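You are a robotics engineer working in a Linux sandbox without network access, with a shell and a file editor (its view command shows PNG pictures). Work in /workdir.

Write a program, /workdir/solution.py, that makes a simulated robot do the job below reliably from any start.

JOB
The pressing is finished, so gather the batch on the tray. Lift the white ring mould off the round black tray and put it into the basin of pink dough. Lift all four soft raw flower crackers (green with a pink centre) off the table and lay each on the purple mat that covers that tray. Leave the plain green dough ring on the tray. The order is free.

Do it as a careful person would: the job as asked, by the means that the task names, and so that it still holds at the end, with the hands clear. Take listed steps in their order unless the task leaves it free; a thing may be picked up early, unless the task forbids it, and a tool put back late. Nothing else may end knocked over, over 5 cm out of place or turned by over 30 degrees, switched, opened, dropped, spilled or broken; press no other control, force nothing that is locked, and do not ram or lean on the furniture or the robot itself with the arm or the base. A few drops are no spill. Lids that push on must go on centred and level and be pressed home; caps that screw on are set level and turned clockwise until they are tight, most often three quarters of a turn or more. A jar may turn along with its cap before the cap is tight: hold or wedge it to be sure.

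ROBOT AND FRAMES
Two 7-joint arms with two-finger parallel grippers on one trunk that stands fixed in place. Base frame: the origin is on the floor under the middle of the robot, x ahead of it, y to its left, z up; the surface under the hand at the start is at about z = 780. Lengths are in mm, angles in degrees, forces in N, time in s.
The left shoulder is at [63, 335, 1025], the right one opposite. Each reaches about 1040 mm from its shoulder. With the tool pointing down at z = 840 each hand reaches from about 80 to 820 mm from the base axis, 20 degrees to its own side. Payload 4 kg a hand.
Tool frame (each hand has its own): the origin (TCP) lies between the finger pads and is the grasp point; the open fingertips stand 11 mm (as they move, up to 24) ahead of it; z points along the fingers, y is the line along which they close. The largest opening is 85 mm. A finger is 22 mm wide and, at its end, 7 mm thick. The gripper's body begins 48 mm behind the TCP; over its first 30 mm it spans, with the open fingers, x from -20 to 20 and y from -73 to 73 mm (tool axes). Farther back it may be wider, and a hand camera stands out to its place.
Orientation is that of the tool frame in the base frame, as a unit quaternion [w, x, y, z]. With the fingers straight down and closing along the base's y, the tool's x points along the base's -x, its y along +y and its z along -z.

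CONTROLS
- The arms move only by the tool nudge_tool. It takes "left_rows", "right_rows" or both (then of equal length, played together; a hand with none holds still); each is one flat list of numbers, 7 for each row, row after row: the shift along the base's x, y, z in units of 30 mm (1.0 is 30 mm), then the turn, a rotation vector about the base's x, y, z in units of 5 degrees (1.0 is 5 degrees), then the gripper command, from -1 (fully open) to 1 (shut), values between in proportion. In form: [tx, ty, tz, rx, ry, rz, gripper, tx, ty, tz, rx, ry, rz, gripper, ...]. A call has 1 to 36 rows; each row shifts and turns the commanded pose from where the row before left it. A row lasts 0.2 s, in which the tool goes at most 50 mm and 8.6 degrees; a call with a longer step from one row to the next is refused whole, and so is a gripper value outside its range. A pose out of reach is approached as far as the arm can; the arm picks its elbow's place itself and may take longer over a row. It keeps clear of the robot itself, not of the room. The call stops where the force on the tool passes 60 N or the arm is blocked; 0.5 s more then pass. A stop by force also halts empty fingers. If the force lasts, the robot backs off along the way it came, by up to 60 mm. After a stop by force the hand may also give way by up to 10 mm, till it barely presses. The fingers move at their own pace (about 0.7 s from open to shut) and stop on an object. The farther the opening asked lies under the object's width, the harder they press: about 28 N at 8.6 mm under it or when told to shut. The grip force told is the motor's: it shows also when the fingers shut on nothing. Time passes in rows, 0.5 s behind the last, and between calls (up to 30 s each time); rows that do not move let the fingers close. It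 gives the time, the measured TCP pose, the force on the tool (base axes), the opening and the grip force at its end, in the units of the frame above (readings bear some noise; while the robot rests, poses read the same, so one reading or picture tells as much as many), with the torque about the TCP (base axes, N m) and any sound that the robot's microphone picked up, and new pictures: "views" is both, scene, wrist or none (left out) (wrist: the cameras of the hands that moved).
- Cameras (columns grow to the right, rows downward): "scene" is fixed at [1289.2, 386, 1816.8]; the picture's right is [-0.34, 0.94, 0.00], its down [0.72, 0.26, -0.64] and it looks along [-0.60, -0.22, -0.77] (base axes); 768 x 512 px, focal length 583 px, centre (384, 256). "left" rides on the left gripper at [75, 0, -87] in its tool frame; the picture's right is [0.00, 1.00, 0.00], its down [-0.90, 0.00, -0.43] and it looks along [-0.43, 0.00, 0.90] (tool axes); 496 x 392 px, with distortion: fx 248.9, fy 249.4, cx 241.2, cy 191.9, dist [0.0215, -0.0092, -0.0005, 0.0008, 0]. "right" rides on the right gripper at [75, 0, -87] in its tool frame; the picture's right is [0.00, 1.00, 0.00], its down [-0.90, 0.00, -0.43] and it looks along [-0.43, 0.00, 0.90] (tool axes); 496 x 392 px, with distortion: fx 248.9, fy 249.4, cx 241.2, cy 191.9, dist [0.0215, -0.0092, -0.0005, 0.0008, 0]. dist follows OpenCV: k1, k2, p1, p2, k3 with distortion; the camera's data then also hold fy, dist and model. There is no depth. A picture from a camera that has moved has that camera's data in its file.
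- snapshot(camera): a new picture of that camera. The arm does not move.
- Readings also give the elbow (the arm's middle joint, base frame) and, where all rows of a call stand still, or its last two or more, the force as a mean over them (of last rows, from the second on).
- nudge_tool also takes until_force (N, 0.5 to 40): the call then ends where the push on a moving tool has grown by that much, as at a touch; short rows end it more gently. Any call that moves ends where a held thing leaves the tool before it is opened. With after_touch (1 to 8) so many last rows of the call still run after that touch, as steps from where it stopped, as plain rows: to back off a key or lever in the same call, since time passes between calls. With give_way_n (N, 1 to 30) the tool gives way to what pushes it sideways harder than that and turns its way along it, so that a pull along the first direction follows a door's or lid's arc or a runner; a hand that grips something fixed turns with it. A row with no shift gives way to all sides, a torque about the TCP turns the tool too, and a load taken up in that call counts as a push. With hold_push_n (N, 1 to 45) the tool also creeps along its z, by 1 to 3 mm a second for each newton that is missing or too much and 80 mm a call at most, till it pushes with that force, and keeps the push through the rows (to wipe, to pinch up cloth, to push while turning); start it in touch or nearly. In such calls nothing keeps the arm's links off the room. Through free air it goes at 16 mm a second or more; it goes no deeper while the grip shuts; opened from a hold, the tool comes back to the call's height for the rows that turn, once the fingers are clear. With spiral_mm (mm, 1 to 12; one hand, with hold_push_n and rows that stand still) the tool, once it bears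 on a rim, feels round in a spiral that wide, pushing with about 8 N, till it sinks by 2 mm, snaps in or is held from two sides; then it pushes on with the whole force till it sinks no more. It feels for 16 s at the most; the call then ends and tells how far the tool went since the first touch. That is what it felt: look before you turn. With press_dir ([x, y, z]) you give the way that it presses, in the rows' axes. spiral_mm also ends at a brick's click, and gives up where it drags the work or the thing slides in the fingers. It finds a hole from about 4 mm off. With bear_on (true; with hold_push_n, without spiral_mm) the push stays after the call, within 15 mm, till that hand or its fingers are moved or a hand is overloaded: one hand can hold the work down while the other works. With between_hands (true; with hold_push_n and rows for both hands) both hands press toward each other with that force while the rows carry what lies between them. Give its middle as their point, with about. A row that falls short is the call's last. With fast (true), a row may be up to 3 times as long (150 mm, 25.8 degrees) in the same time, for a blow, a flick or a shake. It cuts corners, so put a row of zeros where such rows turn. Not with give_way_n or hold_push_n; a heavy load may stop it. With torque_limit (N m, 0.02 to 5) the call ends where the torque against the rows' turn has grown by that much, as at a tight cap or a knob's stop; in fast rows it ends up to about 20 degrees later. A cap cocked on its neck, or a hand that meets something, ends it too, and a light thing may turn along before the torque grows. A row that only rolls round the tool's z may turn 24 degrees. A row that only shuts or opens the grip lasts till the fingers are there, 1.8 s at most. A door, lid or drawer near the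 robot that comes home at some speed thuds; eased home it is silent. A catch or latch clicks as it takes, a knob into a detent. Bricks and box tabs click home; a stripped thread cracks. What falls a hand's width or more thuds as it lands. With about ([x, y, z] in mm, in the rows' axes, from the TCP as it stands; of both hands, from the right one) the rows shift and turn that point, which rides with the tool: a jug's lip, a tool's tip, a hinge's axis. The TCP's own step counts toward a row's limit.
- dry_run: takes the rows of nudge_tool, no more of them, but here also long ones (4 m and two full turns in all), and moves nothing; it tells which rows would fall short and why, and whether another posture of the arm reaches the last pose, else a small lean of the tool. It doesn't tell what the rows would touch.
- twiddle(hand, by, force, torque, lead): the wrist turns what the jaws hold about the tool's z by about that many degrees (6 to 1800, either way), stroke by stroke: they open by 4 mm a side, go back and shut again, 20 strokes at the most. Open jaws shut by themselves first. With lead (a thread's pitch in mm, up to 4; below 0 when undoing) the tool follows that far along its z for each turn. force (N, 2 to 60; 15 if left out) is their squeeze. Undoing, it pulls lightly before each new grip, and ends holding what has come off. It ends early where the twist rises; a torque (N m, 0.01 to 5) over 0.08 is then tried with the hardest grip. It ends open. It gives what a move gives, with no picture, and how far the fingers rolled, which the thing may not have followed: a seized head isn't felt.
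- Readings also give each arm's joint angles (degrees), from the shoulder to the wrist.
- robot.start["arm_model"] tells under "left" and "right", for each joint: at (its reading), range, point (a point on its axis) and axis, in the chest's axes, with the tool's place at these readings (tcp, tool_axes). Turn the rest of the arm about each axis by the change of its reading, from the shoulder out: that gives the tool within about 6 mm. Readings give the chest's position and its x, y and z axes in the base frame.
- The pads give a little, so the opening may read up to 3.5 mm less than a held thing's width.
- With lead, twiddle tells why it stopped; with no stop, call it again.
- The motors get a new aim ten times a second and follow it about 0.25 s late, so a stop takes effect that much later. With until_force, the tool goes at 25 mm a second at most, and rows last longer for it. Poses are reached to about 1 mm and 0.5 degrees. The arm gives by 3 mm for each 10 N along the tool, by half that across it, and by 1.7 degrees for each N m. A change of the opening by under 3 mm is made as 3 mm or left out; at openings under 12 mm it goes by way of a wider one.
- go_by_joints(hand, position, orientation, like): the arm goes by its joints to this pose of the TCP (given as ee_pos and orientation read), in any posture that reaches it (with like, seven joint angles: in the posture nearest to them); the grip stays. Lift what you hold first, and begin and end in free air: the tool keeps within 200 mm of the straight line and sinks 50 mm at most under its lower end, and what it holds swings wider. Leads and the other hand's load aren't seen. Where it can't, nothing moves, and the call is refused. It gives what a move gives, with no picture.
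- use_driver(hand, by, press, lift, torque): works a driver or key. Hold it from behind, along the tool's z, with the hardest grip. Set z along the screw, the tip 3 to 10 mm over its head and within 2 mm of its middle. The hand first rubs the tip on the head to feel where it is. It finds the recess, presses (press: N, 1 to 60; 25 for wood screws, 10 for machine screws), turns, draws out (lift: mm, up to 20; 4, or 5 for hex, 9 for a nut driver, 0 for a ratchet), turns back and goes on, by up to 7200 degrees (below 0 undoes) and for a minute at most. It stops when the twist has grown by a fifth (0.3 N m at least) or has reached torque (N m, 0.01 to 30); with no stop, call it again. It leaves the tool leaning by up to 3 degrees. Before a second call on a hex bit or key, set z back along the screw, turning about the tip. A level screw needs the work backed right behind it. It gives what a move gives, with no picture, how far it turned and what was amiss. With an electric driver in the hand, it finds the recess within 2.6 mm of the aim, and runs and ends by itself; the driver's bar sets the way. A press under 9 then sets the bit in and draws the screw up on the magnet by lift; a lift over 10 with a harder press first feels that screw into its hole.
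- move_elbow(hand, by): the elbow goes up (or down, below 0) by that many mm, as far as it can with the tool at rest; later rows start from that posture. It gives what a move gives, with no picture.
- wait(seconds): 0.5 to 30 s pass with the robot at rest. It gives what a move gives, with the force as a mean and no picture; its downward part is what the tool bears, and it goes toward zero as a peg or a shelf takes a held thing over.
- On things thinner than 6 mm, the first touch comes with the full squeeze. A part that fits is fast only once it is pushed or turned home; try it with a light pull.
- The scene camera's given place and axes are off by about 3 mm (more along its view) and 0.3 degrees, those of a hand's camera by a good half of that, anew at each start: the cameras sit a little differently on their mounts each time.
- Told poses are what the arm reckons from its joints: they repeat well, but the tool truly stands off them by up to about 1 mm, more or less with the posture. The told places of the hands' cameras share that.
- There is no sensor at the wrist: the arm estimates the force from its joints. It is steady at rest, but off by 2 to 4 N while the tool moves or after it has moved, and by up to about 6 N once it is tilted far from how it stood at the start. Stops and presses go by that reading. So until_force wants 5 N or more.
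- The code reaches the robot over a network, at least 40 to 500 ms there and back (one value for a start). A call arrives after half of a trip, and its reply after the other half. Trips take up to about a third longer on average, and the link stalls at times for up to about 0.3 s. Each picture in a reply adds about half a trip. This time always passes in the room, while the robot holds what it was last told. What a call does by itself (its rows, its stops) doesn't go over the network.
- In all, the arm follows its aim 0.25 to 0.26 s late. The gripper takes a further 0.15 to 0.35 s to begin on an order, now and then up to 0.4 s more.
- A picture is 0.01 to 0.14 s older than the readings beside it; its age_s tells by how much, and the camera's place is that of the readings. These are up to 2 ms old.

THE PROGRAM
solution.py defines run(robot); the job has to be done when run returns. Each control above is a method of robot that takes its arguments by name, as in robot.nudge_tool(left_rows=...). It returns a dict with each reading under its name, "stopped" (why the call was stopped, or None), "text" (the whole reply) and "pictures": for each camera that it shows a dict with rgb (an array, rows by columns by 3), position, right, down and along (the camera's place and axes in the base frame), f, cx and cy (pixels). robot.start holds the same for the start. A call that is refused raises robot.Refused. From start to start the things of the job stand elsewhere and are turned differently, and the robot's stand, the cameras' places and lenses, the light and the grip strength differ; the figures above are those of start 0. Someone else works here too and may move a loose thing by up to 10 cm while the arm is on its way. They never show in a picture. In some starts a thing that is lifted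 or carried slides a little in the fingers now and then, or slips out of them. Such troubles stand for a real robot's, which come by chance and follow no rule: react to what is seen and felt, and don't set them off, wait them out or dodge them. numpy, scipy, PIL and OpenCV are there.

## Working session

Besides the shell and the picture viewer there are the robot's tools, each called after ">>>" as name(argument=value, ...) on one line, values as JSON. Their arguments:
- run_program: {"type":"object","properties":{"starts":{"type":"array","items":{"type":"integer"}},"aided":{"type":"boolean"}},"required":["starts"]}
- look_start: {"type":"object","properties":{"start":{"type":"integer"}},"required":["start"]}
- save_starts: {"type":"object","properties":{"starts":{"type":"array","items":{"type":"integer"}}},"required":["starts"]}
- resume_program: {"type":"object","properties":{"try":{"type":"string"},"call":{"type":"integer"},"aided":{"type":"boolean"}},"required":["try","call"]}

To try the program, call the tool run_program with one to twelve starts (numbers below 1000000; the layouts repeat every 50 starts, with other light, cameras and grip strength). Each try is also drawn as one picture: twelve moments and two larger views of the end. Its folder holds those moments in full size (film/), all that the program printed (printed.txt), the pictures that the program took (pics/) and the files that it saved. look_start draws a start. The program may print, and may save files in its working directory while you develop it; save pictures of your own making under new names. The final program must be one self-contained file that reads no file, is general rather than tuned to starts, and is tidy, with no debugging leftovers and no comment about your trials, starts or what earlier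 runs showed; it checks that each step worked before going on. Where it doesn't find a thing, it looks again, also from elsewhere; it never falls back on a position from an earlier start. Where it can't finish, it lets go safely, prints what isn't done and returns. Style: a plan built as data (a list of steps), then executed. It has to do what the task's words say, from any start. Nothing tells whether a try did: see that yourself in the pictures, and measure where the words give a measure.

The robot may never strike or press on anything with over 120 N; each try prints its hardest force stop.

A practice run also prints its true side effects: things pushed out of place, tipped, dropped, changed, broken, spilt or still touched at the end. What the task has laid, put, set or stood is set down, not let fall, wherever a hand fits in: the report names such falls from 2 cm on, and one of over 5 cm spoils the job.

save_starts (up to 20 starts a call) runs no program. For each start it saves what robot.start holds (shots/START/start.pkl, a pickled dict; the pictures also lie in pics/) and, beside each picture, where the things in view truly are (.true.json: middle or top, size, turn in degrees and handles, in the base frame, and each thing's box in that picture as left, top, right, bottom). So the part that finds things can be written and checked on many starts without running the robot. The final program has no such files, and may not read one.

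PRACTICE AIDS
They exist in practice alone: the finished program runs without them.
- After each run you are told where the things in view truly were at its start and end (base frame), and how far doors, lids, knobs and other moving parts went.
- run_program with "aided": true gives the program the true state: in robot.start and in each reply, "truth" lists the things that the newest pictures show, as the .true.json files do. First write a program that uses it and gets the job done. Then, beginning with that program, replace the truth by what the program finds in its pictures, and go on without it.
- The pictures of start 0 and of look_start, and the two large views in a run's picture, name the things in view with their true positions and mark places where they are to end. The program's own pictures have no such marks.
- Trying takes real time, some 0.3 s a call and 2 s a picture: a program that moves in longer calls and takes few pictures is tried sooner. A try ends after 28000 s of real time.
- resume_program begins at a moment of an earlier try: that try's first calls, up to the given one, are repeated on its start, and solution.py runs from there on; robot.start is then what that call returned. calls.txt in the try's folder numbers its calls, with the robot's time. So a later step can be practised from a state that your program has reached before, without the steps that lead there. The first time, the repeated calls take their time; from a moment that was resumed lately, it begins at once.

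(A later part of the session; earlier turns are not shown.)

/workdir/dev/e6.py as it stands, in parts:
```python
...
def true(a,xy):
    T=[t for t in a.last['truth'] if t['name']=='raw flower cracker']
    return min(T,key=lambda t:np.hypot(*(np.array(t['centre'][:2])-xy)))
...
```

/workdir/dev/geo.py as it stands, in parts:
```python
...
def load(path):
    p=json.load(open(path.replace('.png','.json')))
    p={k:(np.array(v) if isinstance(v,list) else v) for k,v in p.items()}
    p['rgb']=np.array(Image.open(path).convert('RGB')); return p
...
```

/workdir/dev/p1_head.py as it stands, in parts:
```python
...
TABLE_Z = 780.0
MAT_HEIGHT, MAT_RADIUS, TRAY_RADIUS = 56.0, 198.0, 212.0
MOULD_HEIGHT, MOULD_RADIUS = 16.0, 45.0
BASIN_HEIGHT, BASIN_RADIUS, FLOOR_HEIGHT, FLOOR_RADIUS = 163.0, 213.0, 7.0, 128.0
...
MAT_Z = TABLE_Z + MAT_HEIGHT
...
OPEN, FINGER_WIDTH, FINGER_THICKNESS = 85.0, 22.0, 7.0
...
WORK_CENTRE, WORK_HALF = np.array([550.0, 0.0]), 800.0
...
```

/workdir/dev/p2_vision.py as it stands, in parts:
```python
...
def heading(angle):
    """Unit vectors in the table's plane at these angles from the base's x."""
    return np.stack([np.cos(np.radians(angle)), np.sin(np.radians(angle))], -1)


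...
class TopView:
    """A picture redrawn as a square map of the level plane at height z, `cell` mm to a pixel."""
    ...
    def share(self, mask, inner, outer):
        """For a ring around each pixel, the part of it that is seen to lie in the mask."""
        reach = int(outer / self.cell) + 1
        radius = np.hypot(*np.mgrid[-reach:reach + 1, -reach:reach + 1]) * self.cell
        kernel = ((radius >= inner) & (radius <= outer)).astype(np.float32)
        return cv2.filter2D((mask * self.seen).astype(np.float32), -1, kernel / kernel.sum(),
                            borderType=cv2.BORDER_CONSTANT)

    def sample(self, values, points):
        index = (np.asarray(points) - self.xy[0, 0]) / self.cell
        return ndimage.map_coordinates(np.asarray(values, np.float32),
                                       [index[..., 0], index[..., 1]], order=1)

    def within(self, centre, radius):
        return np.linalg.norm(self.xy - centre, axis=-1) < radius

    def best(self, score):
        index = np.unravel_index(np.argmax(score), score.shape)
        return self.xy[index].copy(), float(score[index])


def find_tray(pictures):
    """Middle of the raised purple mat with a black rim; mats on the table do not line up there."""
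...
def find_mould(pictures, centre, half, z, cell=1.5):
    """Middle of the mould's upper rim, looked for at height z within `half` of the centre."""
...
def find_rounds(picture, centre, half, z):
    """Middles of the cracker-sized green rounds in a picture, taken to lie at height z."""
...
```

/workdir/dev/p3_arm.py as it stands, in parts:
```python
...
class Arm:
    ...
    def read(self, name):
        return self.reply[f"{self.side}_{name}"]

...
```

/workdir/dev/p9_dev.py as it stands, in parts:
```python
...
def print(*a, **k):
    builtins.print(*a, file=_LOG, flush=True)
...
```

```bash
cd /workdir && cat mk.sh && cat dev/p1_head.py && cat dev/p2_vision.py
```

```text
cd /workdir; cat dev/p1_head.py dev/p2_vision.py dev/p3_arm.py dev/p4_job.py $@ > solution.py; python3 -c "import ast;ast.parse(open('solution.py').read())"
"""Put the ring mould into the basin of pink dough and lay the four crackers on the tray.

Lengths are in mm and angles in degrees, in the robot's base frame.
"""
from collections import namedtuple

import cv2
import numpy as np
from scipy import ndimage
from scipy.spatial.transform import Rotation

# Sizes of the things; heights are above what they stand on.
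TABLE_Z = 780.0
MAT_HEIGHT, MAT_RADIUS, TRAY_RADIUS = 56.0, 198.0, 212.0
MOULD_HEIGHT, MOULD_RADIUS = 16.0, 45.0
BASIN_HEIGHT, BASIN_RADIUS, FLOOR_HEIGHT, FLOOR_RADIUS = 163.0, 213.0, 7.0, 128.0
CRACKER_HEIGHT, CRACKER_RADIUS, CRACKERS = 12.0, 46.0, 4
MAT_Z = TABLE_Z + MAT_HEIGHT

# The robot and the part of the table in front of it.
OPEN, FINGER_WIDTH, FINGER_THICKNESS = 85.0, 22.0, 7.0
SHOULDER = {"left": np.array([63.0, 335.0]), "right": np.array([63.0, -335.0])}
REST = {"left": np.array([400.0, 450.0]), "right": np.array([400.0, -450.0])}
HIGH_Z = TABLE_Z + 300
WORK_CENTRE, WORK_HALF = np.array([550.0, 0.0]), 800.0

# How the things are handled.
MOULD_LEAN = 20.0
SQUEEZE = 30.0
SPOT_RADIUS = 98.0
CARRY_Z = MAT_Z + 22


class Trouble(Exception):
    """A part of a step did not work out."""


# ---------------------------------------------------------------- pictures

def norm(v):
    return float(np.linalg.norm(v))


def heading(angle):
    """Unit vectors in the table's plane at these angles from the base's x."""
    return np.stack([np.cos(np.radians(angle)), np.sin(np.radians(angle))], -1)


def project(picture, points):
    """Column and row of base-frame points in a picture (NaN where they are far out of view)."""
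    d = np.asarray(points, float) - picture["position"]
    depth = d @ picture["along"]
    depth = np.where(depth < 1, np.nan, depth)
    x, y = d @ picture["right"] / depth, d @ picture["down"] / depth
    if picture.get("dist") is not None:
        k1, k2, p1, p2, k3 = picture["dist"]
        r2 = x * x + y * y
        r2 = np.where(r2 > 3, np.nan, r2)
        gain = 1 + k1 * r2 + k2 * r2 ** 2 + k3 * r2 ** 3
        x, y = (x * gain + 2 * p1 * x * y + p2 * (r2 + 2 * x * x),
                y * gain + p1 * (r2 + 2 * y * y) + 2 * p2 * x * y)
    return np.stack([picture["cx"] + picture["f"] * x,
                     picture["cy"] + picture.get("fy", picture["f"]) * y], -1)


class TopView:
    """A picture redrawn as a square map of the level plane at height z, `cell` mm to a pixel."""

    def __init__(self, picture, centre, half, z, cell, blur=0.0):
        count = int(2 * half / cell) | 1
        axis = (np.arange(count) - count // 2) * cell
        self.cell = cell
        self.xy = np.stack(np.meshgrid(centre[0] + axis, centre[1] + axis, indexing="ij"), -1)
        pixels = project(picture, np.dstack([self.xy, np.full((count, count), z)]))
        u, v = np.nan_to_num(pixels, nan=-9.0).astype(np.float32).transpose(2, 0, 1)
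        rows, columns = picture["rgb"].shape[:2]
        self.seen = (u >= 0) & (u <= columns - 1) & (v >= 0) & (v <= rows - 1)
        rgb = cv2.remap(np.asarray(picture["rgb"], np.float32), u, v, cv2.INTER_LINEAR)
        if blur:
            rgb = cv2.GaussianBlur(rgb, (0, 0), blur / cell)
        self.r, self.g, self.b = rgb.transpose(2, 0, 1)

    @property
    def green(self):
        return (self.g - self.r > 0.15 * (self.g + 10)) & (self.g - self.b > 0.3 * (self.g + 10))

    @property
    def pink(self):
        return np.minimum(self.r, self.b) - self.g > 0.2 * (np.maximum(self.r, self.b) + 10)

    @property
    def teal(self):
        return (self.g - self.r > 0.2 * (self.g + 10)) & (self.b > self.r) & (self.b < 1.1 * self.g)

    @property
    def wood(self):
        return (self.r - self.b > 0.2 * (self.r + 10)) & (self.g > self.b)

    @property
    def dark(self):
        return np.maximum(np.maximum(self.r, self.g), self.b) < 75

    def share(self, mask, inner, outer):
        """For a ring around each pixel, the part of it that is seen to lie in the mask."""
        reach = int(outer / self.cell) + 1
        radius = np.hypot(*np.mgrid[-reach:reach + 1, -reach:reach + 1]) * self.cell
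        kernel = ((radius >= inner) & (radius <= outer)).astype(np.float32)
        return cv2.filter2D((mask * self.seen).astype(np.float32), -1, kernel / kernel.sum(),
                            borderType=cv2.BORDER_CONSTANT)

    def sample(self, values, points):
        index = (np.asarray(points) - self.xy[0, 0]) / self.cell
        return ndimage.map_coordinates(np.asarray(values, np.float32),
                                       [index[..., 0], index[..., 1]], order=1)

    def within(self, centre, radius):
        return np.linalg.norm(self.xy - centre, axis=-1) < radius

    def best(self, score):
        index = np.unravel_index(np.argmax(score), score.shape)
        return self.xy[index].copy(), float(score[index])


def find_tray(pictures):
    """Middle of the raised purple mat with a black rim; mats on the table do not line up there."""
    total = seen = 0
    for picture in pictures:
        view = TopView(picture, WORK_CENTRE, WORK_HALF, MAT_Z, 4)
        mat = view.r - view.g > 0.15 * (view.r + 10)
        rim = MAT_RADIUS + 4, TRAY_RADIUS
        total += (view.share(view.pink, 0, MAT_RADIUS - 20) * 0.5
                  + view.share(mat, MAT_RADIUS - 14, MAT_RADIUS - 2) - view.share(mat, *rim)
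                  + view.share(view.dark, *rim) * 0.5)
        seen += view.share(view.seen, *rim)
    centre, score = view.best(total / np.maximum(seen, 0.8 * len(pictures)))
    return centre, score


def find_basin(pictures):
    """Middle of the green basin that holds pink dough."""
    total = seen = dough = 0
    for picture in pictures:
        view = TopView(picture, WORK_CENTRE, WORK_HALF, TABLE_Z + BASIN_HEIGHT, 4)
        total += (view.share(view.teal, BASIN_RADIUS - 16, BASIN_RADIUS - 2)
                  - view.share(view.teal, BASIN_RADIUS + 2, BASIN_RADIUS + 16))
        seen += view.share(view.seen, BASIN_RADIUS - 16, BASIN_RADIUS + 16)
        dough += view.share(view.pink * 1.0 - view.green, 0, BASIN_RADIUS - 10)
    centre, score = view.best(total / np.maximum(seen, 0.6) * (dough > 0.03))
    return centre, score


def mould_score(picture, centre, half, z, cell):
    """How well a thin white circle of the mould's size fits around each point of a top view."""
    view = TopView(picture, centre, half + MOULD_RADIUS + 10, z, cell, blur=0.7)
    light = np.log(view.g + 25)
    size = light.shape[::-1]

    def shifted(image, by):
        matrix = np.array([[1, 0, -by[1] / cell], [0, 1, -by[0] / cell]], np.float32)
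        return cv2.warpAffine(image, matrix, size)

    seen = ndimage.binary_erosion(view.seen, iterations=int(8 / cell))
    total, spokes = 0, heading(np.arange(0, 180, 7.5))
    for spoke in spokes:
        ridge = light - np.maximum(shifted(light, 6 * spoke), shifted(light, -6 * spoke))
        ridge = (np.clip(ridge / 0.3, 0, 1) * seen).astype(np.float32)
        total += shifted(ridge, MOULD_RADIUS * spoke) + shifted(ridge, -MOULD_RADIUS * spoke)
    return view, total / (2 * len(spokes)) * view.within(centre, half)


def find_mould(pictures, centre, half, z, cell=1.5):
    """Middle of the mould's upper rim, looked for at height z within `half` of the centre."""
    scores = [mould_score(picture, centre, half, z, cell) for picture in pictures]
    view = scores[0][0]
    slack = 1 if len(pictures) == 1 else int(6 / cell) | 1
    total = sum(ndimage.maximum_filter(score, slack) + 0.2 * score for _, score in scores)
    return view.best(total / (1.2 * len(pictures)))


def find_rounds(picture, centre, half, z):
    """Middles of the cracker-sized green rounds in a picture, taken to lie at height z."""
    view = TopView(picture, centre, half, z, 2, blur=2)
    green = view.green
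    score = (view.share(green, 28, 41) + 0.2 * view.share(view.pink | green, 0, 22)
             - 0.7 * view.share(green, 51, 58))
    found = []
    while True:
        middle, best = view.best(score)
        if best < 0.65:
            return found
        found.append((middle, best))
        score[view.within(middle, 60)] = 0
```

```bash
cd /workdir && cat dev/p3_arm.py && cat dev/p4_job.py && cat dev/p9_dev.py
```

```text
# ---------------------------------------------------------------- arms

class Pose(namedtuple("Pose", "x y z yaw roll lean opening", defaults=(0.0, 0.0, OPEN))):
    """A hand, placed by the point midway between its fingertips.

    At yaw 0 the jaws close along the base's y and the camera looks along x. Roll raises the finger
    on the +y side; lean points the fingers the way that the camera looks.
    """

    @property
    def xy(self):
        return np.array(self[:2])

    @property
    def rotation(self):
        return Rotation.from_euler("ZXY", [self.yaw, self.roll, 180 - self.lean], degrees=True)

    @property
    def tcp(self):
        """The fingers swing on links, so their tips stand farther ahead as they close."""
        ahead = np.sqrt(57.15 ** 2 - (self.opening / 2 - 5.4) ** 2) - 32.5
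        return np.array(self[:3]) - self.rotation.apply([0, 0, ahead])

    def but(self, xy=None, **changes):
        if xy is not None:
            changes.update(x=xy[0], y=xy[1])
        return self._replace(**changes)

    def fingertip(self, side):
        """Inner edge of the fingertip on the tool's +y (side 1) or -y (side -1)."""
        return np.array(self[:3]) + self.rotation.apply([0, side * self.opening / 2, 0])

    def with_fingertip(self, side, point):
        x, y, z = np.array(self[:3]) + point - self.fingertip(side)
        return self.but(x=x, y=y, z=z)

    def blend(self, other, count):
        return [Pose(*values) for values in np.linspace(self, other, count + 1)[1:]]


def turn_between(a, b):
    return np.degrees((b.rotation * a.rotation.inv()).as_rotvec())


def path_through(start, waypoints, step, turn=8.0):
    """Poses from the start through the waypoints, at most `step` and `turn` apart."""
    path = [start]
    for goal in waypoints:
        last = path[-1]
        count = max(norm(goal.tcp - last.tcp) / step, np.abs(np.subtract(goal, last)[3:6]).sum() / turn)
        path += last.blend(goal, max(1, int(np.ceil(count - 1e-6))))
    return path[1:]


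class Arm:
    def __init__(self, robot, side):
        self.robot, self.side, self.reply = robot, side, robot.start
        model = robot.start["arm_model"][side]
        self.wrist_way = -np.sign(np.dot(model["axis"][6], model["tool_axes"][2]))
        self.pose = Pose(0.0, 0.0, 0.0, 0.0)
        self.pose = self.measured()

    def read(self, name):
        return self.reply[f"{self.side}_{name}"]

    @property
    def picture(self):
        return self.reply["pictures"][self.side]

    def measured(self):
        w, x, y, z = self.read("orientation")
        level = Rotation.from_quat([x, y, z, w]) * Rotation.from_euler("y", -180, degrees=True)
        yaw, roll, pitch = level.as_euler("ZXY", degrees=True)
        yaw += 360 * round((self.pose.yaw - yaw) / 360)
        pose = Pose(0.0, 0.0, 0.0, yaw, roll, -pitch, self.pose.opening)
        x, y, z = np.array(self.read("ee_pos")) - pose.tcp
        return pose.but(x=x, y=y, z=z)

    def rows(self, path):
        values = []
        for a, b in zip([self.pose] + path, path):
            values += [*(b.tcp - a.tcp) / 30, *turn_between(a, b) / 5, np.clip(1 - 2 * b.opening / OPEN, -1, 1)]
        return {f"{self.side}_rows": [float(v) for v in values]}

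    def yaws(self, spacing, offset=0.0):
        """Yaws that keep the last joint well inside its range."""
        middle = self.pose.yaw - self.wrist_way * self.read("joint angles")[6]
        return [yaw for yaw in np.arange(-720, 720, spacing) + offset if abs(yaw - middle) <= 125]

    def reaches(self, *waypoints):
        path = path_through(self.pose, waypoints, 250, 45)
        return len(path) <= 36 and "fall short" not in self.robot.dry_run(**self.rows(path))["text"]

    def go(self, *waypoints, step=45.0, look=False):
        """Move through the waypoints; with `look`, the hand's camera takes a picture at the end."""
        path = path_through(self.pose, waypoints, step)
        while path:
            part, path = path[:36], path[36:]
            views = "wrist" if look and not path else "none"
            self.reply = self.robot.nudge_tool(**self.rows(part), views=views)
            self.pose, now = part[-1], self.measured()
            if self.reply["stopped"] or norm(now.tcp - self.pose.tcp) > 8 or norm(turn_between(now, self.pose)) > 4:
                self.pose = now
                raise Trouble(self.reply["stopped"] or f"the {self.side} hand fell short of its goal")
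        if look and self.side not in self.reply["pictures"]:
            self.reply["pictures"] = self.robot.snapshot(camera=self.side)["pictures"]

    def feel_down(self, depth, force=5.0):
        """Sink by `depth` at most and stop at a touch; tells whether there was one."""
        path = path_through(self.pose, [self.pose.but(z=self.pose.z - depth)], 3.0)[:36]
        self.reply = self.robot.nudge_tool(**self.rows(path), until_force=force)
        self.pose = self.pose.but(z=self.measured().z) if self.reply["stopped"] else path[-1]
        return bool(self.reply["stopped"])

    def jaw_path(self, opening, start=None):
        """Poses that work the jaws slowly while the fingertips keep their height."""
        start = start or self.pose
        count = max(1, int(abs(opening - start.opening) / 3.8))
        return start.blend(start.but(opening=opening), count)

    def look_over(self, xy, z=HIGH_Z):
        """Look down on a place with open jaws from this height; gives the picture."""
        above = self.pose.but(z=max(self.pose.z, z))
        for yaw in sorted(self.yaws(30, self.pose.yaw % 30) + [self.pose.yaw], key=lambda y: abs(y - self.pose.yaw)):
            view = Pose(*(xy - heading(yaw) * 0.17 * (z - TABLE_Z)), z, yaw)
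            route = [above.but(z=max(self.pose.z, min(z, MAT_Z + 90))), view.but(z=max(z, min(above.z, MAT_Z + 90))), view]
            if self.reaches(*route):
                self.go(*route, look=True)
                return self.picture
        raise Trouble(f"the {self.side} hand cannot look at {np.round(xy)}")


# ---------------------------------------------------------------- the job

def spread_spots(tray, taken, count):
    """Places near the tray's middle for `count` crackers, as far from each other and the taken ones as can be."""
    grid = np.mgrid[-100:101:5, -100:101:5].reshape(2, -1).T
    grid = tray + grid[np.linalg.norm(grid, axis=1) <= SPOT_RADIUS]
    best_room, best = -1.0, None
    for turn in range(0, 360, 15):
        spots = list(tray + SPOT_RADIUS * heading(turn + 72.0 * np.arange(count)))
        for index in list(range(count)) * 8:
            others = np.array(taken + spots[:index] + spots[index + 1:]).reshape(-1, 2)
            crowding = (np.linalg.norm(grid[:, None] - others, axis=2) / 100 + 0.01) ** -8.0
            spots[index] = grid[np.argmin(crowding.sum(1))]
        room = min([norm(a - b) for i, a in enumerate(spots) for b in taken + spots[:i]], default=0.0)
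        if room > best_room:
            best_room, best = room, spots
    return best


def finger_room(xy, yaw, reach, rounds):
    """Least gap between the green rounds and fingers that stand `reach` to either side of xy."""
    fingers = [xy + side * reach * heading(yaw + 90) for side in (-1, 1)]
    return min([norm(finger - other) - CRACKER_RADIUS for finger in fingers for other in rounds], default=99.0)


class Job:
    def __init__(self, robot):
        self.robot = robot
        self.left, self.right = Arm(robot, "left"), Arm(robot, "right")
        self.tray = self.basin = self.mould = None
        self.on_tray, self.on_table = [], []

    def scene(self):
        return self.robot.snapshot(camera="scene")["pictures"]["scene"]

    def survey(self):
        pictures = self.robot.start["pictures"]
        self.tray = find_tray(list(pictures.values()))
        self.basin = find_basin([pictures["scene"]])
        self.mould, _ = find_mould(list(pictures.values()), self.tray, MAT_RADIUS, MAT_Z + MOULD_HEIGHT)
        self.on_tray = [p for p in find_rounds(pictures["scene"], self.tray, 260, MAT_Z + 6) if norm(p - self.tray) < MAT_RADIUS]
        self.on_table = self.table_crackers(pictures["right"])
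        self.rest(self.right)

    def rest(self, arm):
        arm.look_over(REST[arm.side])

    def table_crackers(self, picture):
        found = []
        for xy in find_rounds(picture, SHOULDER["right"], 760, TABLE_Z + 6):
            eye = picture["position"]
            over_tray = xy + (eye[:2] - xy) * MAT_HEIGHT / (eye[2] - TABLE_Z - 6)
            if norm(over_tray - self.tray) > MAT_RADIUS and norm(xy - SHOULDER["right"]) < 720:
                found.append(xy)
        return found

    # ---- the mould

    def move_mould(self):
        arm = self.left
        out = self.basin - SHOULDER["left"]
        yaw = np.degrees(np.arctan2(out[1], out[0]))
        view = Pose(*(self.basin - heading(yaw) * 30), HIGH_Z + 20, yaw, lean=-25.0).but(yaw=arm.yaws(360, yaw + 180)[0])
        arm.go(arm.pose.but(z=HIGH_Z + 20), view, look=True)
        self.basin = find_basin([arm.picture])
        spot, room = find_bare_floor(arm.picture, self.basin)
        print("basin", self.basin, "spot", spot, room)
        yaw = view.yaw
        side = np.sign((self.basin - spot) @ heading(yaw + 90))
        picture = arm.look_over(self.mould, MAT_Z + 130)
        self.mould, score = find_mould([picture], self.mould, 130, MAT_Z + MOULD_HEIGHT, 1.0)
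        print("mould", self.mould, score)
        corner = FINGER_WIDTH / 2 * np.sin(np.radians(MOULD_LEAN))
        wall = Pose(*(self.mould + side * MOULD_RADIUS * heading(yaw + 90)), MAT_Z + 2.5 + corner, yaw, 0.0, -MOULD_LEAN, 34.0)
        arm.go(wall.but(z=MAT_Z + 45), look=True)
        self.mould, score = find_mould([arm.picture], self.mould, 40, MAT_Z + MOULD_HEIGHT, 0.75)
        print("mould", self.mould, score)
        wall = wall.but(self.mould + side * MOULD_RADIUS * heading(yaw + 90))
        arm.go(wall.but(z=MAT_Z + 28), wall, step=7)
        arm.go(*arm.jaw_path(14.0), *[wall.but(opening=0.0)] * 4)
        print("grip", arm.read("width"), arm.read("gripper_force"))
        arm.go(arm.pose.but(z=MAT_Z + 35), step=10, look=True)
        print("held", find_mould([arm.picture], self.mould, 30, MAT_Z + MOULD_HEIGHT + arm.pose.z - wall.z, 0.75))
        over = TABLE_Z + BASIN_HEIGHT + 45
        towards = (self.mould - self.basin) / norm(self.mould - self.basin)
        offset = wall.xy - self.mould
        arm.go(arm.pose.but(self.basin + towards * (BASIN_RADIUS + 90) + offset, z=over),
               arm.pose.but(self.basin + offset, z=over), step=35)
        arm.go(arm.pose.but(spot + offset, z=TABLE_Z + 75), step=25, look=True)
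        print("touch", arm.feel_down(70), arm.pose, arm.read("wrist_force"))
        arm.go(arm.pose.but(opening=26.0), *[arm.pose.but(opening=26.0)] * 3, look=True)
        arm.go(arm.pose.but(z=arm.pose.z + 40), step=10, look=True)
        arm.go(arm.pose.but(self.basin, z=over), view, look=True)
        self.rest(arm)

    # ---- the crackers

    def take_cracker(self, xy, others, spot):
        arm, surface = self.right, TABLE_Z
        outline = find_outline(arm.look_over(xy, surface + 80), xy, surface + 4)
        if outline is None:
            raise Trouble("the cracker is no longer where it was")

        def cost(yaw):
            width, middle = outline.span(yaw)
            tray_gap = min(norm(middle + side * 75 * heading(yaw + 90) - self.tray) for side in (-1, 1)) - TRAY_RADIUS
            return (width + max(0, 8 - finger_room(middle, yaw, 50, others)) + 3 * max(0, 25 - tray_gap)
                    + 0.005 * abs(yaw - arm.pose.yaw))

        for yaw in sorted(arm.yaws(10), key=cost)[:12]:
            low = Pose(*outline.middle, surface + 25, yaw)
            if arm.reaches(low.but(z=arm.pose.z), low.but(z=surface), low.but(z=CARRY_Z), low.but(spot, z=CARRY_Z)):
                break
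        else:
            raise Trouble("the cracker is out of reach")
        arm.go(low.but(z=arm.pose.z), low, step=20, look=True)
        outline = find_outline(arm.picture, outline.middle, surface + 4)
        if outline is None or norm(outline.middle - low.xy) > 12:
            raise Trouble("the cracker has moved")
        width, middle = outline.span(yaw)
        across = heading(yaw + 90)
        side = 1 if finger_room(middle + 4 * across, yaw, 50, others) >= finger_room(middle - 4 * across, yaw, 50, others) else -1
        tilted = low.but(roll=-4.0 * side)
        arm.go(tilted.with_fingertip(side, [*(middle + side * across * (width / 2 + 2)), surface + 9]))
        if not arm.feel_down(14):
            raise Trouble("the table is not where it should be")
        surface = arm.pose.fingertip(side)[2] - 0.5
        print("surface %.1f width %.1f yaw %.0f" % (surface, width, yaw), arm.read("joint angles"))
        if abs(surface - TABLE_Z) > 3:
            raise Trouble("the finger came down on something")
        rim = [*(middle + side * across * (width / 2 - 5)), surface + 0.3]
        level = low.with_fingertip(side, rim).but(z=surface - 0.8)
        arm.go(tilted.with_fingertip(side, rim), *arm.pose.with_fingertip(side, rim).blend(level, 3), step=3)
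        grip = level.but(middle, opening=width - SQUEEZE)
        arm.go(*[pose for pose in level.blend(grip, len(arm.jaw_path(grip.opening))) for _ in range(2)], look=True)
        self.note("shut")
        arm.go(grip.but(z=surface + 22), step=6, look=True)
        self.note("lift")

    def sag(self):
        """How far the cracker's middle hangs below where it was gripped, or None if it is not there."""
        pose = self.right.pose
        outline = find_outline(self.right.picture, pose.xy, pose.z + 4)
        return None if outline is None else -1.4 * (outline.middle - pose.xy) @ heading(pose.yaw)

    def note(self, tag):
        pass

    def lay_cracker(self, spot):
        arm = self.right
        start = arm.pose.but(z=CARRY_Z)

        def cost(yaw):
            return max(0, 25 - finger_room(spot, yaw, 70, self.on_tray)) + 0.1 * abs(yaw - start.yaw)

        end = start.but(spot, yaw=min(arm.yaws(10), key=cost))
        arm.go(*path_through(arm.pose, [start], 15), end, step=35, look=True)
        self.note("carried")
        sag = self.sag()
        if sag is None or sag > 22:
            raise Trouble("the cracker slipped out on the way")
        down = end.but(z=MAT_Z + 2.5)
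        arm.go(down, down, *arm.jaw_path(OPEN, down), step=6, look=True)
        self.note("open")
        for attempt in range(4):
            base = arm.pose
            before = find_outline(arm.picture, base.xy, MAT_Z + 5)
            arm.go(base.but(z=base.z + 18), step=5, look=True)
            self.note("up")
            after = find_outline(arm.picture, base.xy, MAT_Z + 5)
            ahead, across = heading(base.yaw), heading(base.yaw + 90)
            print("   before %.1f %.1f shift %.1f %.1f" % ((before.middle - base.xy) @ ahead, (before.middle - base.xy) @ across, (after.middle - before.middle) @ ahead, (after.middle - before.middle) @ across))
            if (after.middle - before.middle) @ ahead < 3.0:
                break
            side = np.sign((after.middle - base.xy) @ across)
            self.strip(base, side)
        arm.go(arm.pose.but(z=MAT_Z + 50), step=8, look=True)
        self.note("clear")

    def strip(self, base, side):
        """Pin the cracker's middle with the free finger and draw the caught one (on `side`) out of its rim."""
        arm = self.right
        caught = base.fingertip(side) + [0, 0, 4]
        tilts = [base.but(roll=roll).with_fingertip(side, caught) for roll in np.linspace(0, -30 * side, 6)]
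        closing = [pose.with_fingertip(side, caught) for pose in arm.jaw_path(40.0, tilts[-1])]
        pressed = base.but(opening=40.0).with_fingertip(side, caught).but(z=MAT_Z + 8)
        arm.go(*tilts, *closing, look=True)
        arm.go(*closing[-1].blend(pressed, 6), look=True)
        self.note("pressed")
        pin = pressed.fingertip(-side)
        drawn = pressed.but(roll=12.0 * side, opening=OPEN)
        arm.go(*[pose.with_fingertip(-side, pin) for pose in pressed.blend(drawn, 11)], look=True)
        self.note("drawn")
        arm.go(arm.pose.but(z=arm.pose.z + 8), base.but(arm.pose.xy, z=MAT_Z + 18), step=5, look=True)
        self.note("stripped")
        raise Trouble("stripped")

    def move_cracker(self, remaining):
        arm = self.right
        self.on_table = self.table_crackers(arm.look_over(np.mean(self.on_table, 0)))
        xy = min(self.on_table, key=lambda p: norm(p - self.tray))
        spot = max(spread_spots(self.tray, self.on_tray, remaining), key=lambda p: norm(p - xy))
        try:
            self.take_cracker(xy, [p for p in self.on_table if p is not xy], spot)
            self.lay_cracker(spot)
        except Trouble as trouble:
            print("TROUBLE", trouble)
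        picture = arm.look_over(self.tray)
        self.on_tray = [p for p in find_rounds(picture, self.tray, 260, MAT_Z + 6) if norm(p - self.tray) < MAT_RADIUS]
        print("on tray", np.round(self.on_tray).tolist())


def run(robot):
    job = Job(robot)
    job.survey()
    job.move_mould()
    for remaining in (4, 3, 2, 1):
        job.move_cracker(remaining)
    job.rest(job.right)


import builtins
_LOG = open("log.txt", "w")
def print(*a, **k):
    builtins.print(*a, file=_LOG, flush=True)
def _note(self, tag):
    arm = self.right
    T = [t for t in arm.reply.get("truth", []) if t["name"] == "raw flower cracker"]
    m = arm.measured(); sag = self.sag()
    s = "  %-8s t %.1f w %.1f gf %.1f Fz %.1f tipz %.1f sag %s" % (tag, arm.reply["time_s"], arm.read("width"), arm.read("gripper_force"), arm.read("wrist_force")[2], m.z, "None" if sag is None else "%.1f" % sag)
    if T:
        t = min(T, key=lambda t: norm(np.array(t["centre"][:2]) - m.xy)); d = np.array(t["centre"][:2]) - m.xy
        s += " | true z %.0f top %.0f rel %.1f d %.0f %.0f" % (t["centre"][2], t["top_z"], t["centre"][2] - m.z, d @ heading(m.yaw), d @ heading(m.yaw + 90))
    print(s)
Job.note = _note
```

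```bash
cd /workdir && cat > /tmp/patch.py <<'EOF'
s = open('dev/p2_vision.py').read()
i = s.index('def find_tray'); j = s.index('def mould_score')
s = s[:i] + '''def find_tray(pictures):
    """Middle of the raised purple mat with a black rim; mats on the table do not line up there."""
    total = seen = dough = 0
    for picture in pictures:
        view = TopView(picture, WORK_CENTRE, WORK_HALF, MAT_Z, 4)
        mat = view.r - view.g > 0.15 * (view.r + 10)
        rim = MAT_RADIUS + 4, TRAY_RADIUS
        total += (view.share(view.pink | view.green, 0, MAT_RADIUS - 20) * 0.5
                  + view.share(mat, MAT_RADIUS - 14, MAT_RADIUS - 2) - view.share(mat, *rim)
                  + view.share(view.dark, *rim) * 0.5)
        seen += view.share(view.seen, *rim)
        dough += view.share(view.green, 0, MAT_RADIUS - 10)
    centre, score = view.best(total / np.maximum(seen, 0.8) * (dough > 0.02))
    return centre if score > 0.85 else None


def find_basin(pictures):
    """Middle of the green basin that holds pink dough."""
    total = seen = dough = 0
    for picture in pictures:
        view = TopView(picture, WORK_CENTRE, WORK_HALF, TABLE_Z + BASIN_HEIGHT, 4)
        total += (view.share(view.teal, BASIN_RADIUS - 16, BASIN_RADIUS - 2)
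                  - view.share(view.teal, BASIN_RADIUS + 2, BASIN_RADIUS + 16))
        seen += view.share(view.seen, BASIN_RADIUS - 16, BASIN_RADIUS + 16)
        dough += view.share(view.pink * 1.0 - view.green, 0, BASIN_RADIUS - 10)
    centre, score = view.best(total / np.maximum(seen, 0.6) * (dough > 0.03))
    return centre if score > 0.5 else None


def find_bare_floor(picture, basin):
    """The place on the basin's floor that is farthest from dough, paddle and wall, and that distance."""
    view = TopView(picture, basin, FLOOR_RADIUS + 10, TABLE_Z + FLOOR_HEIGHT + 10, 2, blur=2)
    taken = ndimage.binary_opening(view.pink | view.wood, iterations=2) | ~view.seen
    return view.best(ndimage.distance_transform_edt(~taken & view.within(basin, FLOOR_RADIUS)) * view.cell)


''' + s[j:]
s = s.replace('found.append((middle, best))', 'found.append(middle)')
s += '''

class Outline(namedtuple("Outline", "middle edge")):
    """A cracker's middle and points round its edge."""

    def span(self, yaw):
        """The width that jaws at this yaw meet, and the point midway between those two edges."""
        reach = self.edge - self.middle
        across = reach[np.abs(reach @ heading(yaw)) <= FINGER_WIDTH / 2 + 1] @ heading(yaw + 90)
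        low, high = across.min(initial=0.0), across.max(initial=0.0)
        low, high = (low if low < -20 else -high), (high if high > 20 else -low)
        return high - low, self.middle + heading(yaw + 90) * (high + low) / 2


def find_outline(picture, near, z):
    """The outline, at height z, of the green round that lies within 35 mm of `near`."""
    view = TopView(picture, near, 105, z, 0.75, blur=0.75)
    green = ndimage.binary_closing(view.green, iterations=2)
    body = green | ndimage.binary_fill_holes(green) & (view.pink | view.dark)
    body = ndimage.binary_closing(body, iterations=3)
    middle, depth = view.best(ndimage.distance_transform_edt(body) * view.cell * view.within(near, 35))
    if depth < 20:
        return None
    spokes, radii = heading(np.arange(0, 360, 5.0)), np.arange(15, 62, 0.5)
    for _ in range(3):
        outside = view.sample(body, middle + spokes[:, None] * radii[:, None]) < 0.5
        radius = radii[np.argmax(outside, 1)] - 0.25
        free = outside.any(1)
        free &= free.any() and radius < np.median(radius[free]) + 10
        if free.mean() < 0.4:
            return None
        edge = (middle + spokes * radius[:, None])[free]
        radius = np.where(free, radius, np.median(radius[free]))
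        middle = middle + 2 * np.mean(spokes * radius[:, None], 0)
    return Outline(middle, edge)
'''
open('dev/p2_vision.py','w').write(s)
s = open('dev/p1_head.py').read().replace('16.0, 45.0', '16.0, 47.3'); open('dev/p1_head.py','w').write(s)
EOF
python3 /tmp/patch.py && sh mk.sh dev/p9_dev.py && cat dev/t_vis.py && ls shots/0 runs | head -40
```

```text
import sys,json,pickle,time
exec(open('dev/p1_head.py').read()+open('dev/p2_vision.py').read())
np.set_printoptions(precision=0,suppress=True)
for s in range(20):
    d=pickle.load(open(f'shots/{s}/start.pkl','rb')); P=d['pictures']
    T=[t for c in P for t in json.load(open(f'shots/{s}/pics/000_{c}.true.json'))['things']]
    g=lambda n:np.array([t for t in T if t['name']==n][0]['centre'][:2])
    t0=time.time()
    tr,ts=find_tray(list(P.values())); tr1,ts1=find_tray([P['scene']])
    b,bs=find_basin([P['scene']])
    m,ms=find_mould(list(P.values()),tr,200,MAT_Z+MOULD_HEIGHT)
    one=[find_mould([P[c]],tr,200,MAT_Z+MOULD_HEIGHT) for c in P]
    R=[(c,[round(b,1) for m_,b in find_rounds(P[c],WORK_CENTRE,WORK_HALF,786)]) for c in ('scene','right')]
    print(s,tr-g('round footed tray'),'%.2f'%ts,tr1-g('round footed tray'),'%.2f'%ts1,'| B',b-g('pink dough basin'),'%.2f'%bs,'| M',m-g('ring mould'),'%.2f'%ms,*['%.0f/%.2f'%(norm(a-g('ring mould')),b) for a,b in one],R[0][1],R[1][1],'%.1f'%(time.time()-t0))
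runs:
002_start1
003_start0
004_start0
005_start0
006_start0
006_start9
007_start9
008_start0
008_start9
009_start0

shots/0:
pics
start.pkl
```

```bash
cd /workdir && cat > dev/t_vis.py <<'EOF'
import sys,json,pickle,time
exec(open('dev/p1_head.py').read()+open('dev/p2_vision.py').read())
np.set_printoptions(precision=0,suppress=True)
for s in range(20):
    d=pickle.load(open(f'shots/{s}/start.pkl','rb')); P=d['pictures']
    T=[t for c in P for t in json.load(open(f'shots/{s}/pics/000_{c}.true.json'))['things']]
    g=lambda n:np.array([t for t in T if t['name']==n][0]['centre'][:2])
    e=lambda a,n:None if a is None else a-g(n)
    t0=time.time()
    tr=find_tray(list(P.values())); tr1=find_tray([P['scene']])
    b=find_basin([P['scene']])
    m,ms=find_mould(list(P.values()),tr,200,MAT_Z+MOULD_HEIGHT)
    R=[len(find_rounds(P[c],WORK_CENTRE,WORK_HALF,786)) for c in ('scene','right')]
    print(s,e(tr,'round footed tray'),e(tr1,'round footed tray'),'| B',e(b,'pink dough basin'),'| M',m-g('ring mould'),'%.2f'%ms,R,'%.1f'%(time.time()-t0))
EOF
python3 dev/t_vis.py
```

```text
0 [1. 0.] [5. 4.] | B [-2. -2.] | M [-2. -2.] 0.81 [13, 4] 0.8
1 [ 7. -4.] [ 7. -4.] | B [ 1. -6.] | M [-2. -5.] 0.55 [12, 4] 0.7
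2 [ 1. -2.] [5. 2.] | B [-1. -4.] | M [-0. -4.] 0.68 [13, 4] 0.7
3 [1. 2.] [9. 6.] | B [-2.  0.] | M [ 0. -2.] 0.93 [12, 5] 0.8
4 [ 1. -2.] [13.  6.] | B [6. 4.] | M [ 6. -2.] 0.47 [12, 4] 0.7
5 [1. 2.] [1. 2.] | B [-10.   0.] | M [-3.  0.] 0.63 [8, 5] 0.6
6 [ 1. -2.] [ 5. -2.] | B [  2. -20.] | M [-2. -3.] 0.92 [5, 5] 0.7
7 [3. 2.] [ 3. 10.] | B [0. 0.] | M [-2.  1.] 0.73 [5, 5] 0.6
8 [3. 0.] [3. 8.] | B [-8. -2.] | M [-3. -3.] 0.73 [12, 4] 0.8
9 [-3.  0.] [5. 8.] | B [ 2. -2.] | M [0. 2.] 0.77 [10, 5] 0.8
10 [1. 2.] [1. 6.] | B [-6.  0.] | M [-2. -3.] 0.90 [10, 4] 0.7
11 [3. 2.] [-13.  10.] | B [5. 0.] | M [-1.  4.] 0.82 [5, 5] 0.7
12 [-1. -2.] [ 7. 14.] | B [5. 8.] | M [0. 0.] 0.91 [12, 5] 0.8
13 [ 3. -2.] [-1. -2.] | B [-8. -8.] | M [-4. -3.] 0.59 [12, 4] 0.7
14 [-1.  0.] [11. 12.] | B [0. 2.] | M [ 0. -0.] 0.94 [11, 5] 0.8
15 [ 3. -4.] [-17.  -4.] | B [-4. -6.] | M [-3. -2.] 0.65 [5, 4] 0.7
16 [ 3. -2.] [ 3. -2.] | B [-4. -4.] | M [-4. -4.] 0.88 [12, 4] 0.8
17 [-1. -2.] [11. 10.] | B [4. 4.] | M [ 2. -2.] 0.92 [13, 4] 0.8
18 [-1. -4.] [-17.  -8.] | B [ -4. -14.] | M [-3. -4.] 0.75 [5, 4] 0.7
19 [-1.  0.] [3. 0.] | B [-4. -6.] | M [-1. -4.] 0.90 [14, 5] 0.8
```

>>> run_program(starts=[0], aided=true)

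```text
start 0: the program ran to its end; ended at 223 s after 96 calls; force stops 0; side effects: none; picture: runs/010_start0/film.png
truly, at the start (base frame, mm): ring mould middle [484.0, 21.0, 842.0], turned 107.0 degrees; pink dough basin middle [784.0, 450.0, 863.0], turned -90.0 degrees; raw flower cracker middle [352.0, -335.0, 784.0]; round tray top top [449.0, 8.0, 832.0], turned -90.0 degrees; raw flower cracker middle [361.0, -449.0, 784.0]; raw flower cracker middle [485.0, -306.0, 785.0]; raw flower cracker middle [500.0, -449.0, 784.0]; net mat middle [439.0, 2.0, 835.0], its own corners [[301.0, 143.0, 835.0], [301.0, -135.0, 835.0], [561.0, -152.0, 835.0], [578.0, 141.0, 835.0]], 100% lying open; net mat middle [448.0, 8.0, 834.0], its own corners [[318.0, 157.0, 834.0], [296.0, -124.0, 834.0], [578.0, -142.0, 834.0], [583.0, 154.0, 834.0]], 100% lying open; net mat middle [453.0, 12.0, 833.0], its own corners [[311.0, 158.0, 833.0], [320.0, -144.0, 833.0], [595.0, -134.0, 833.0], [585.0, 166.0, 833.0]], 100% lying open; green dough ring middle [436.0, 141.0, 839.0]; round footed tray middle [449.0, 8.0, 806.0], turned -90.0 degrees
truly, at the end (base frame, mm): ring mould middle [871.0, 424.0, 803.0], turned 111.0 degrees; pink dough basin middle [784.0, 450.0, 863.0], turned -90.0 degrees; raw flower cracker middle [615.0, 17.0, 841.0]; round tray top top [449.0, 8.0, 832.0], turned -90.0 degrees; raw flower cracker middle [515.0, -61.0, 840.0]; raw flower cracker middle [370.0, 45.0, 841.0]; raw flower cracker middle [400.0, -74.0, 841.0]; green dough paddle middle [366.0, 626.0, 932.0], turned 121.0 degrees; pink dough press middle [388.0, 422.0, 813.0], turned 16.0 degrees; pink dough plunger middle [392.0, 409.0, 815.0], turned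 16.0 degrees; pink dough paddle middle [653.0, 437.0, 893.0], turned 30.0 degrees; bamboo stick middle [499.0, 401.0, 782.0], turned -86.0 degrees; packing strap offcut middle [562.0, 336.0, 780.0], its own corners [[465.0, 319.0, 780.0], [459.0, 302.0, 780.0], [664.0, 355.0, 780.0], [660.0, 369.0, 780.0]], 100% lying open; green dough middle [486.0, 711.0, 844.0]; green dough basin middle [476.0, 757.0, 863.0], turned -90.0 degrees; green dough plunger middle [548.0, 779.0, 935.0], turned 103.0 degrees
```

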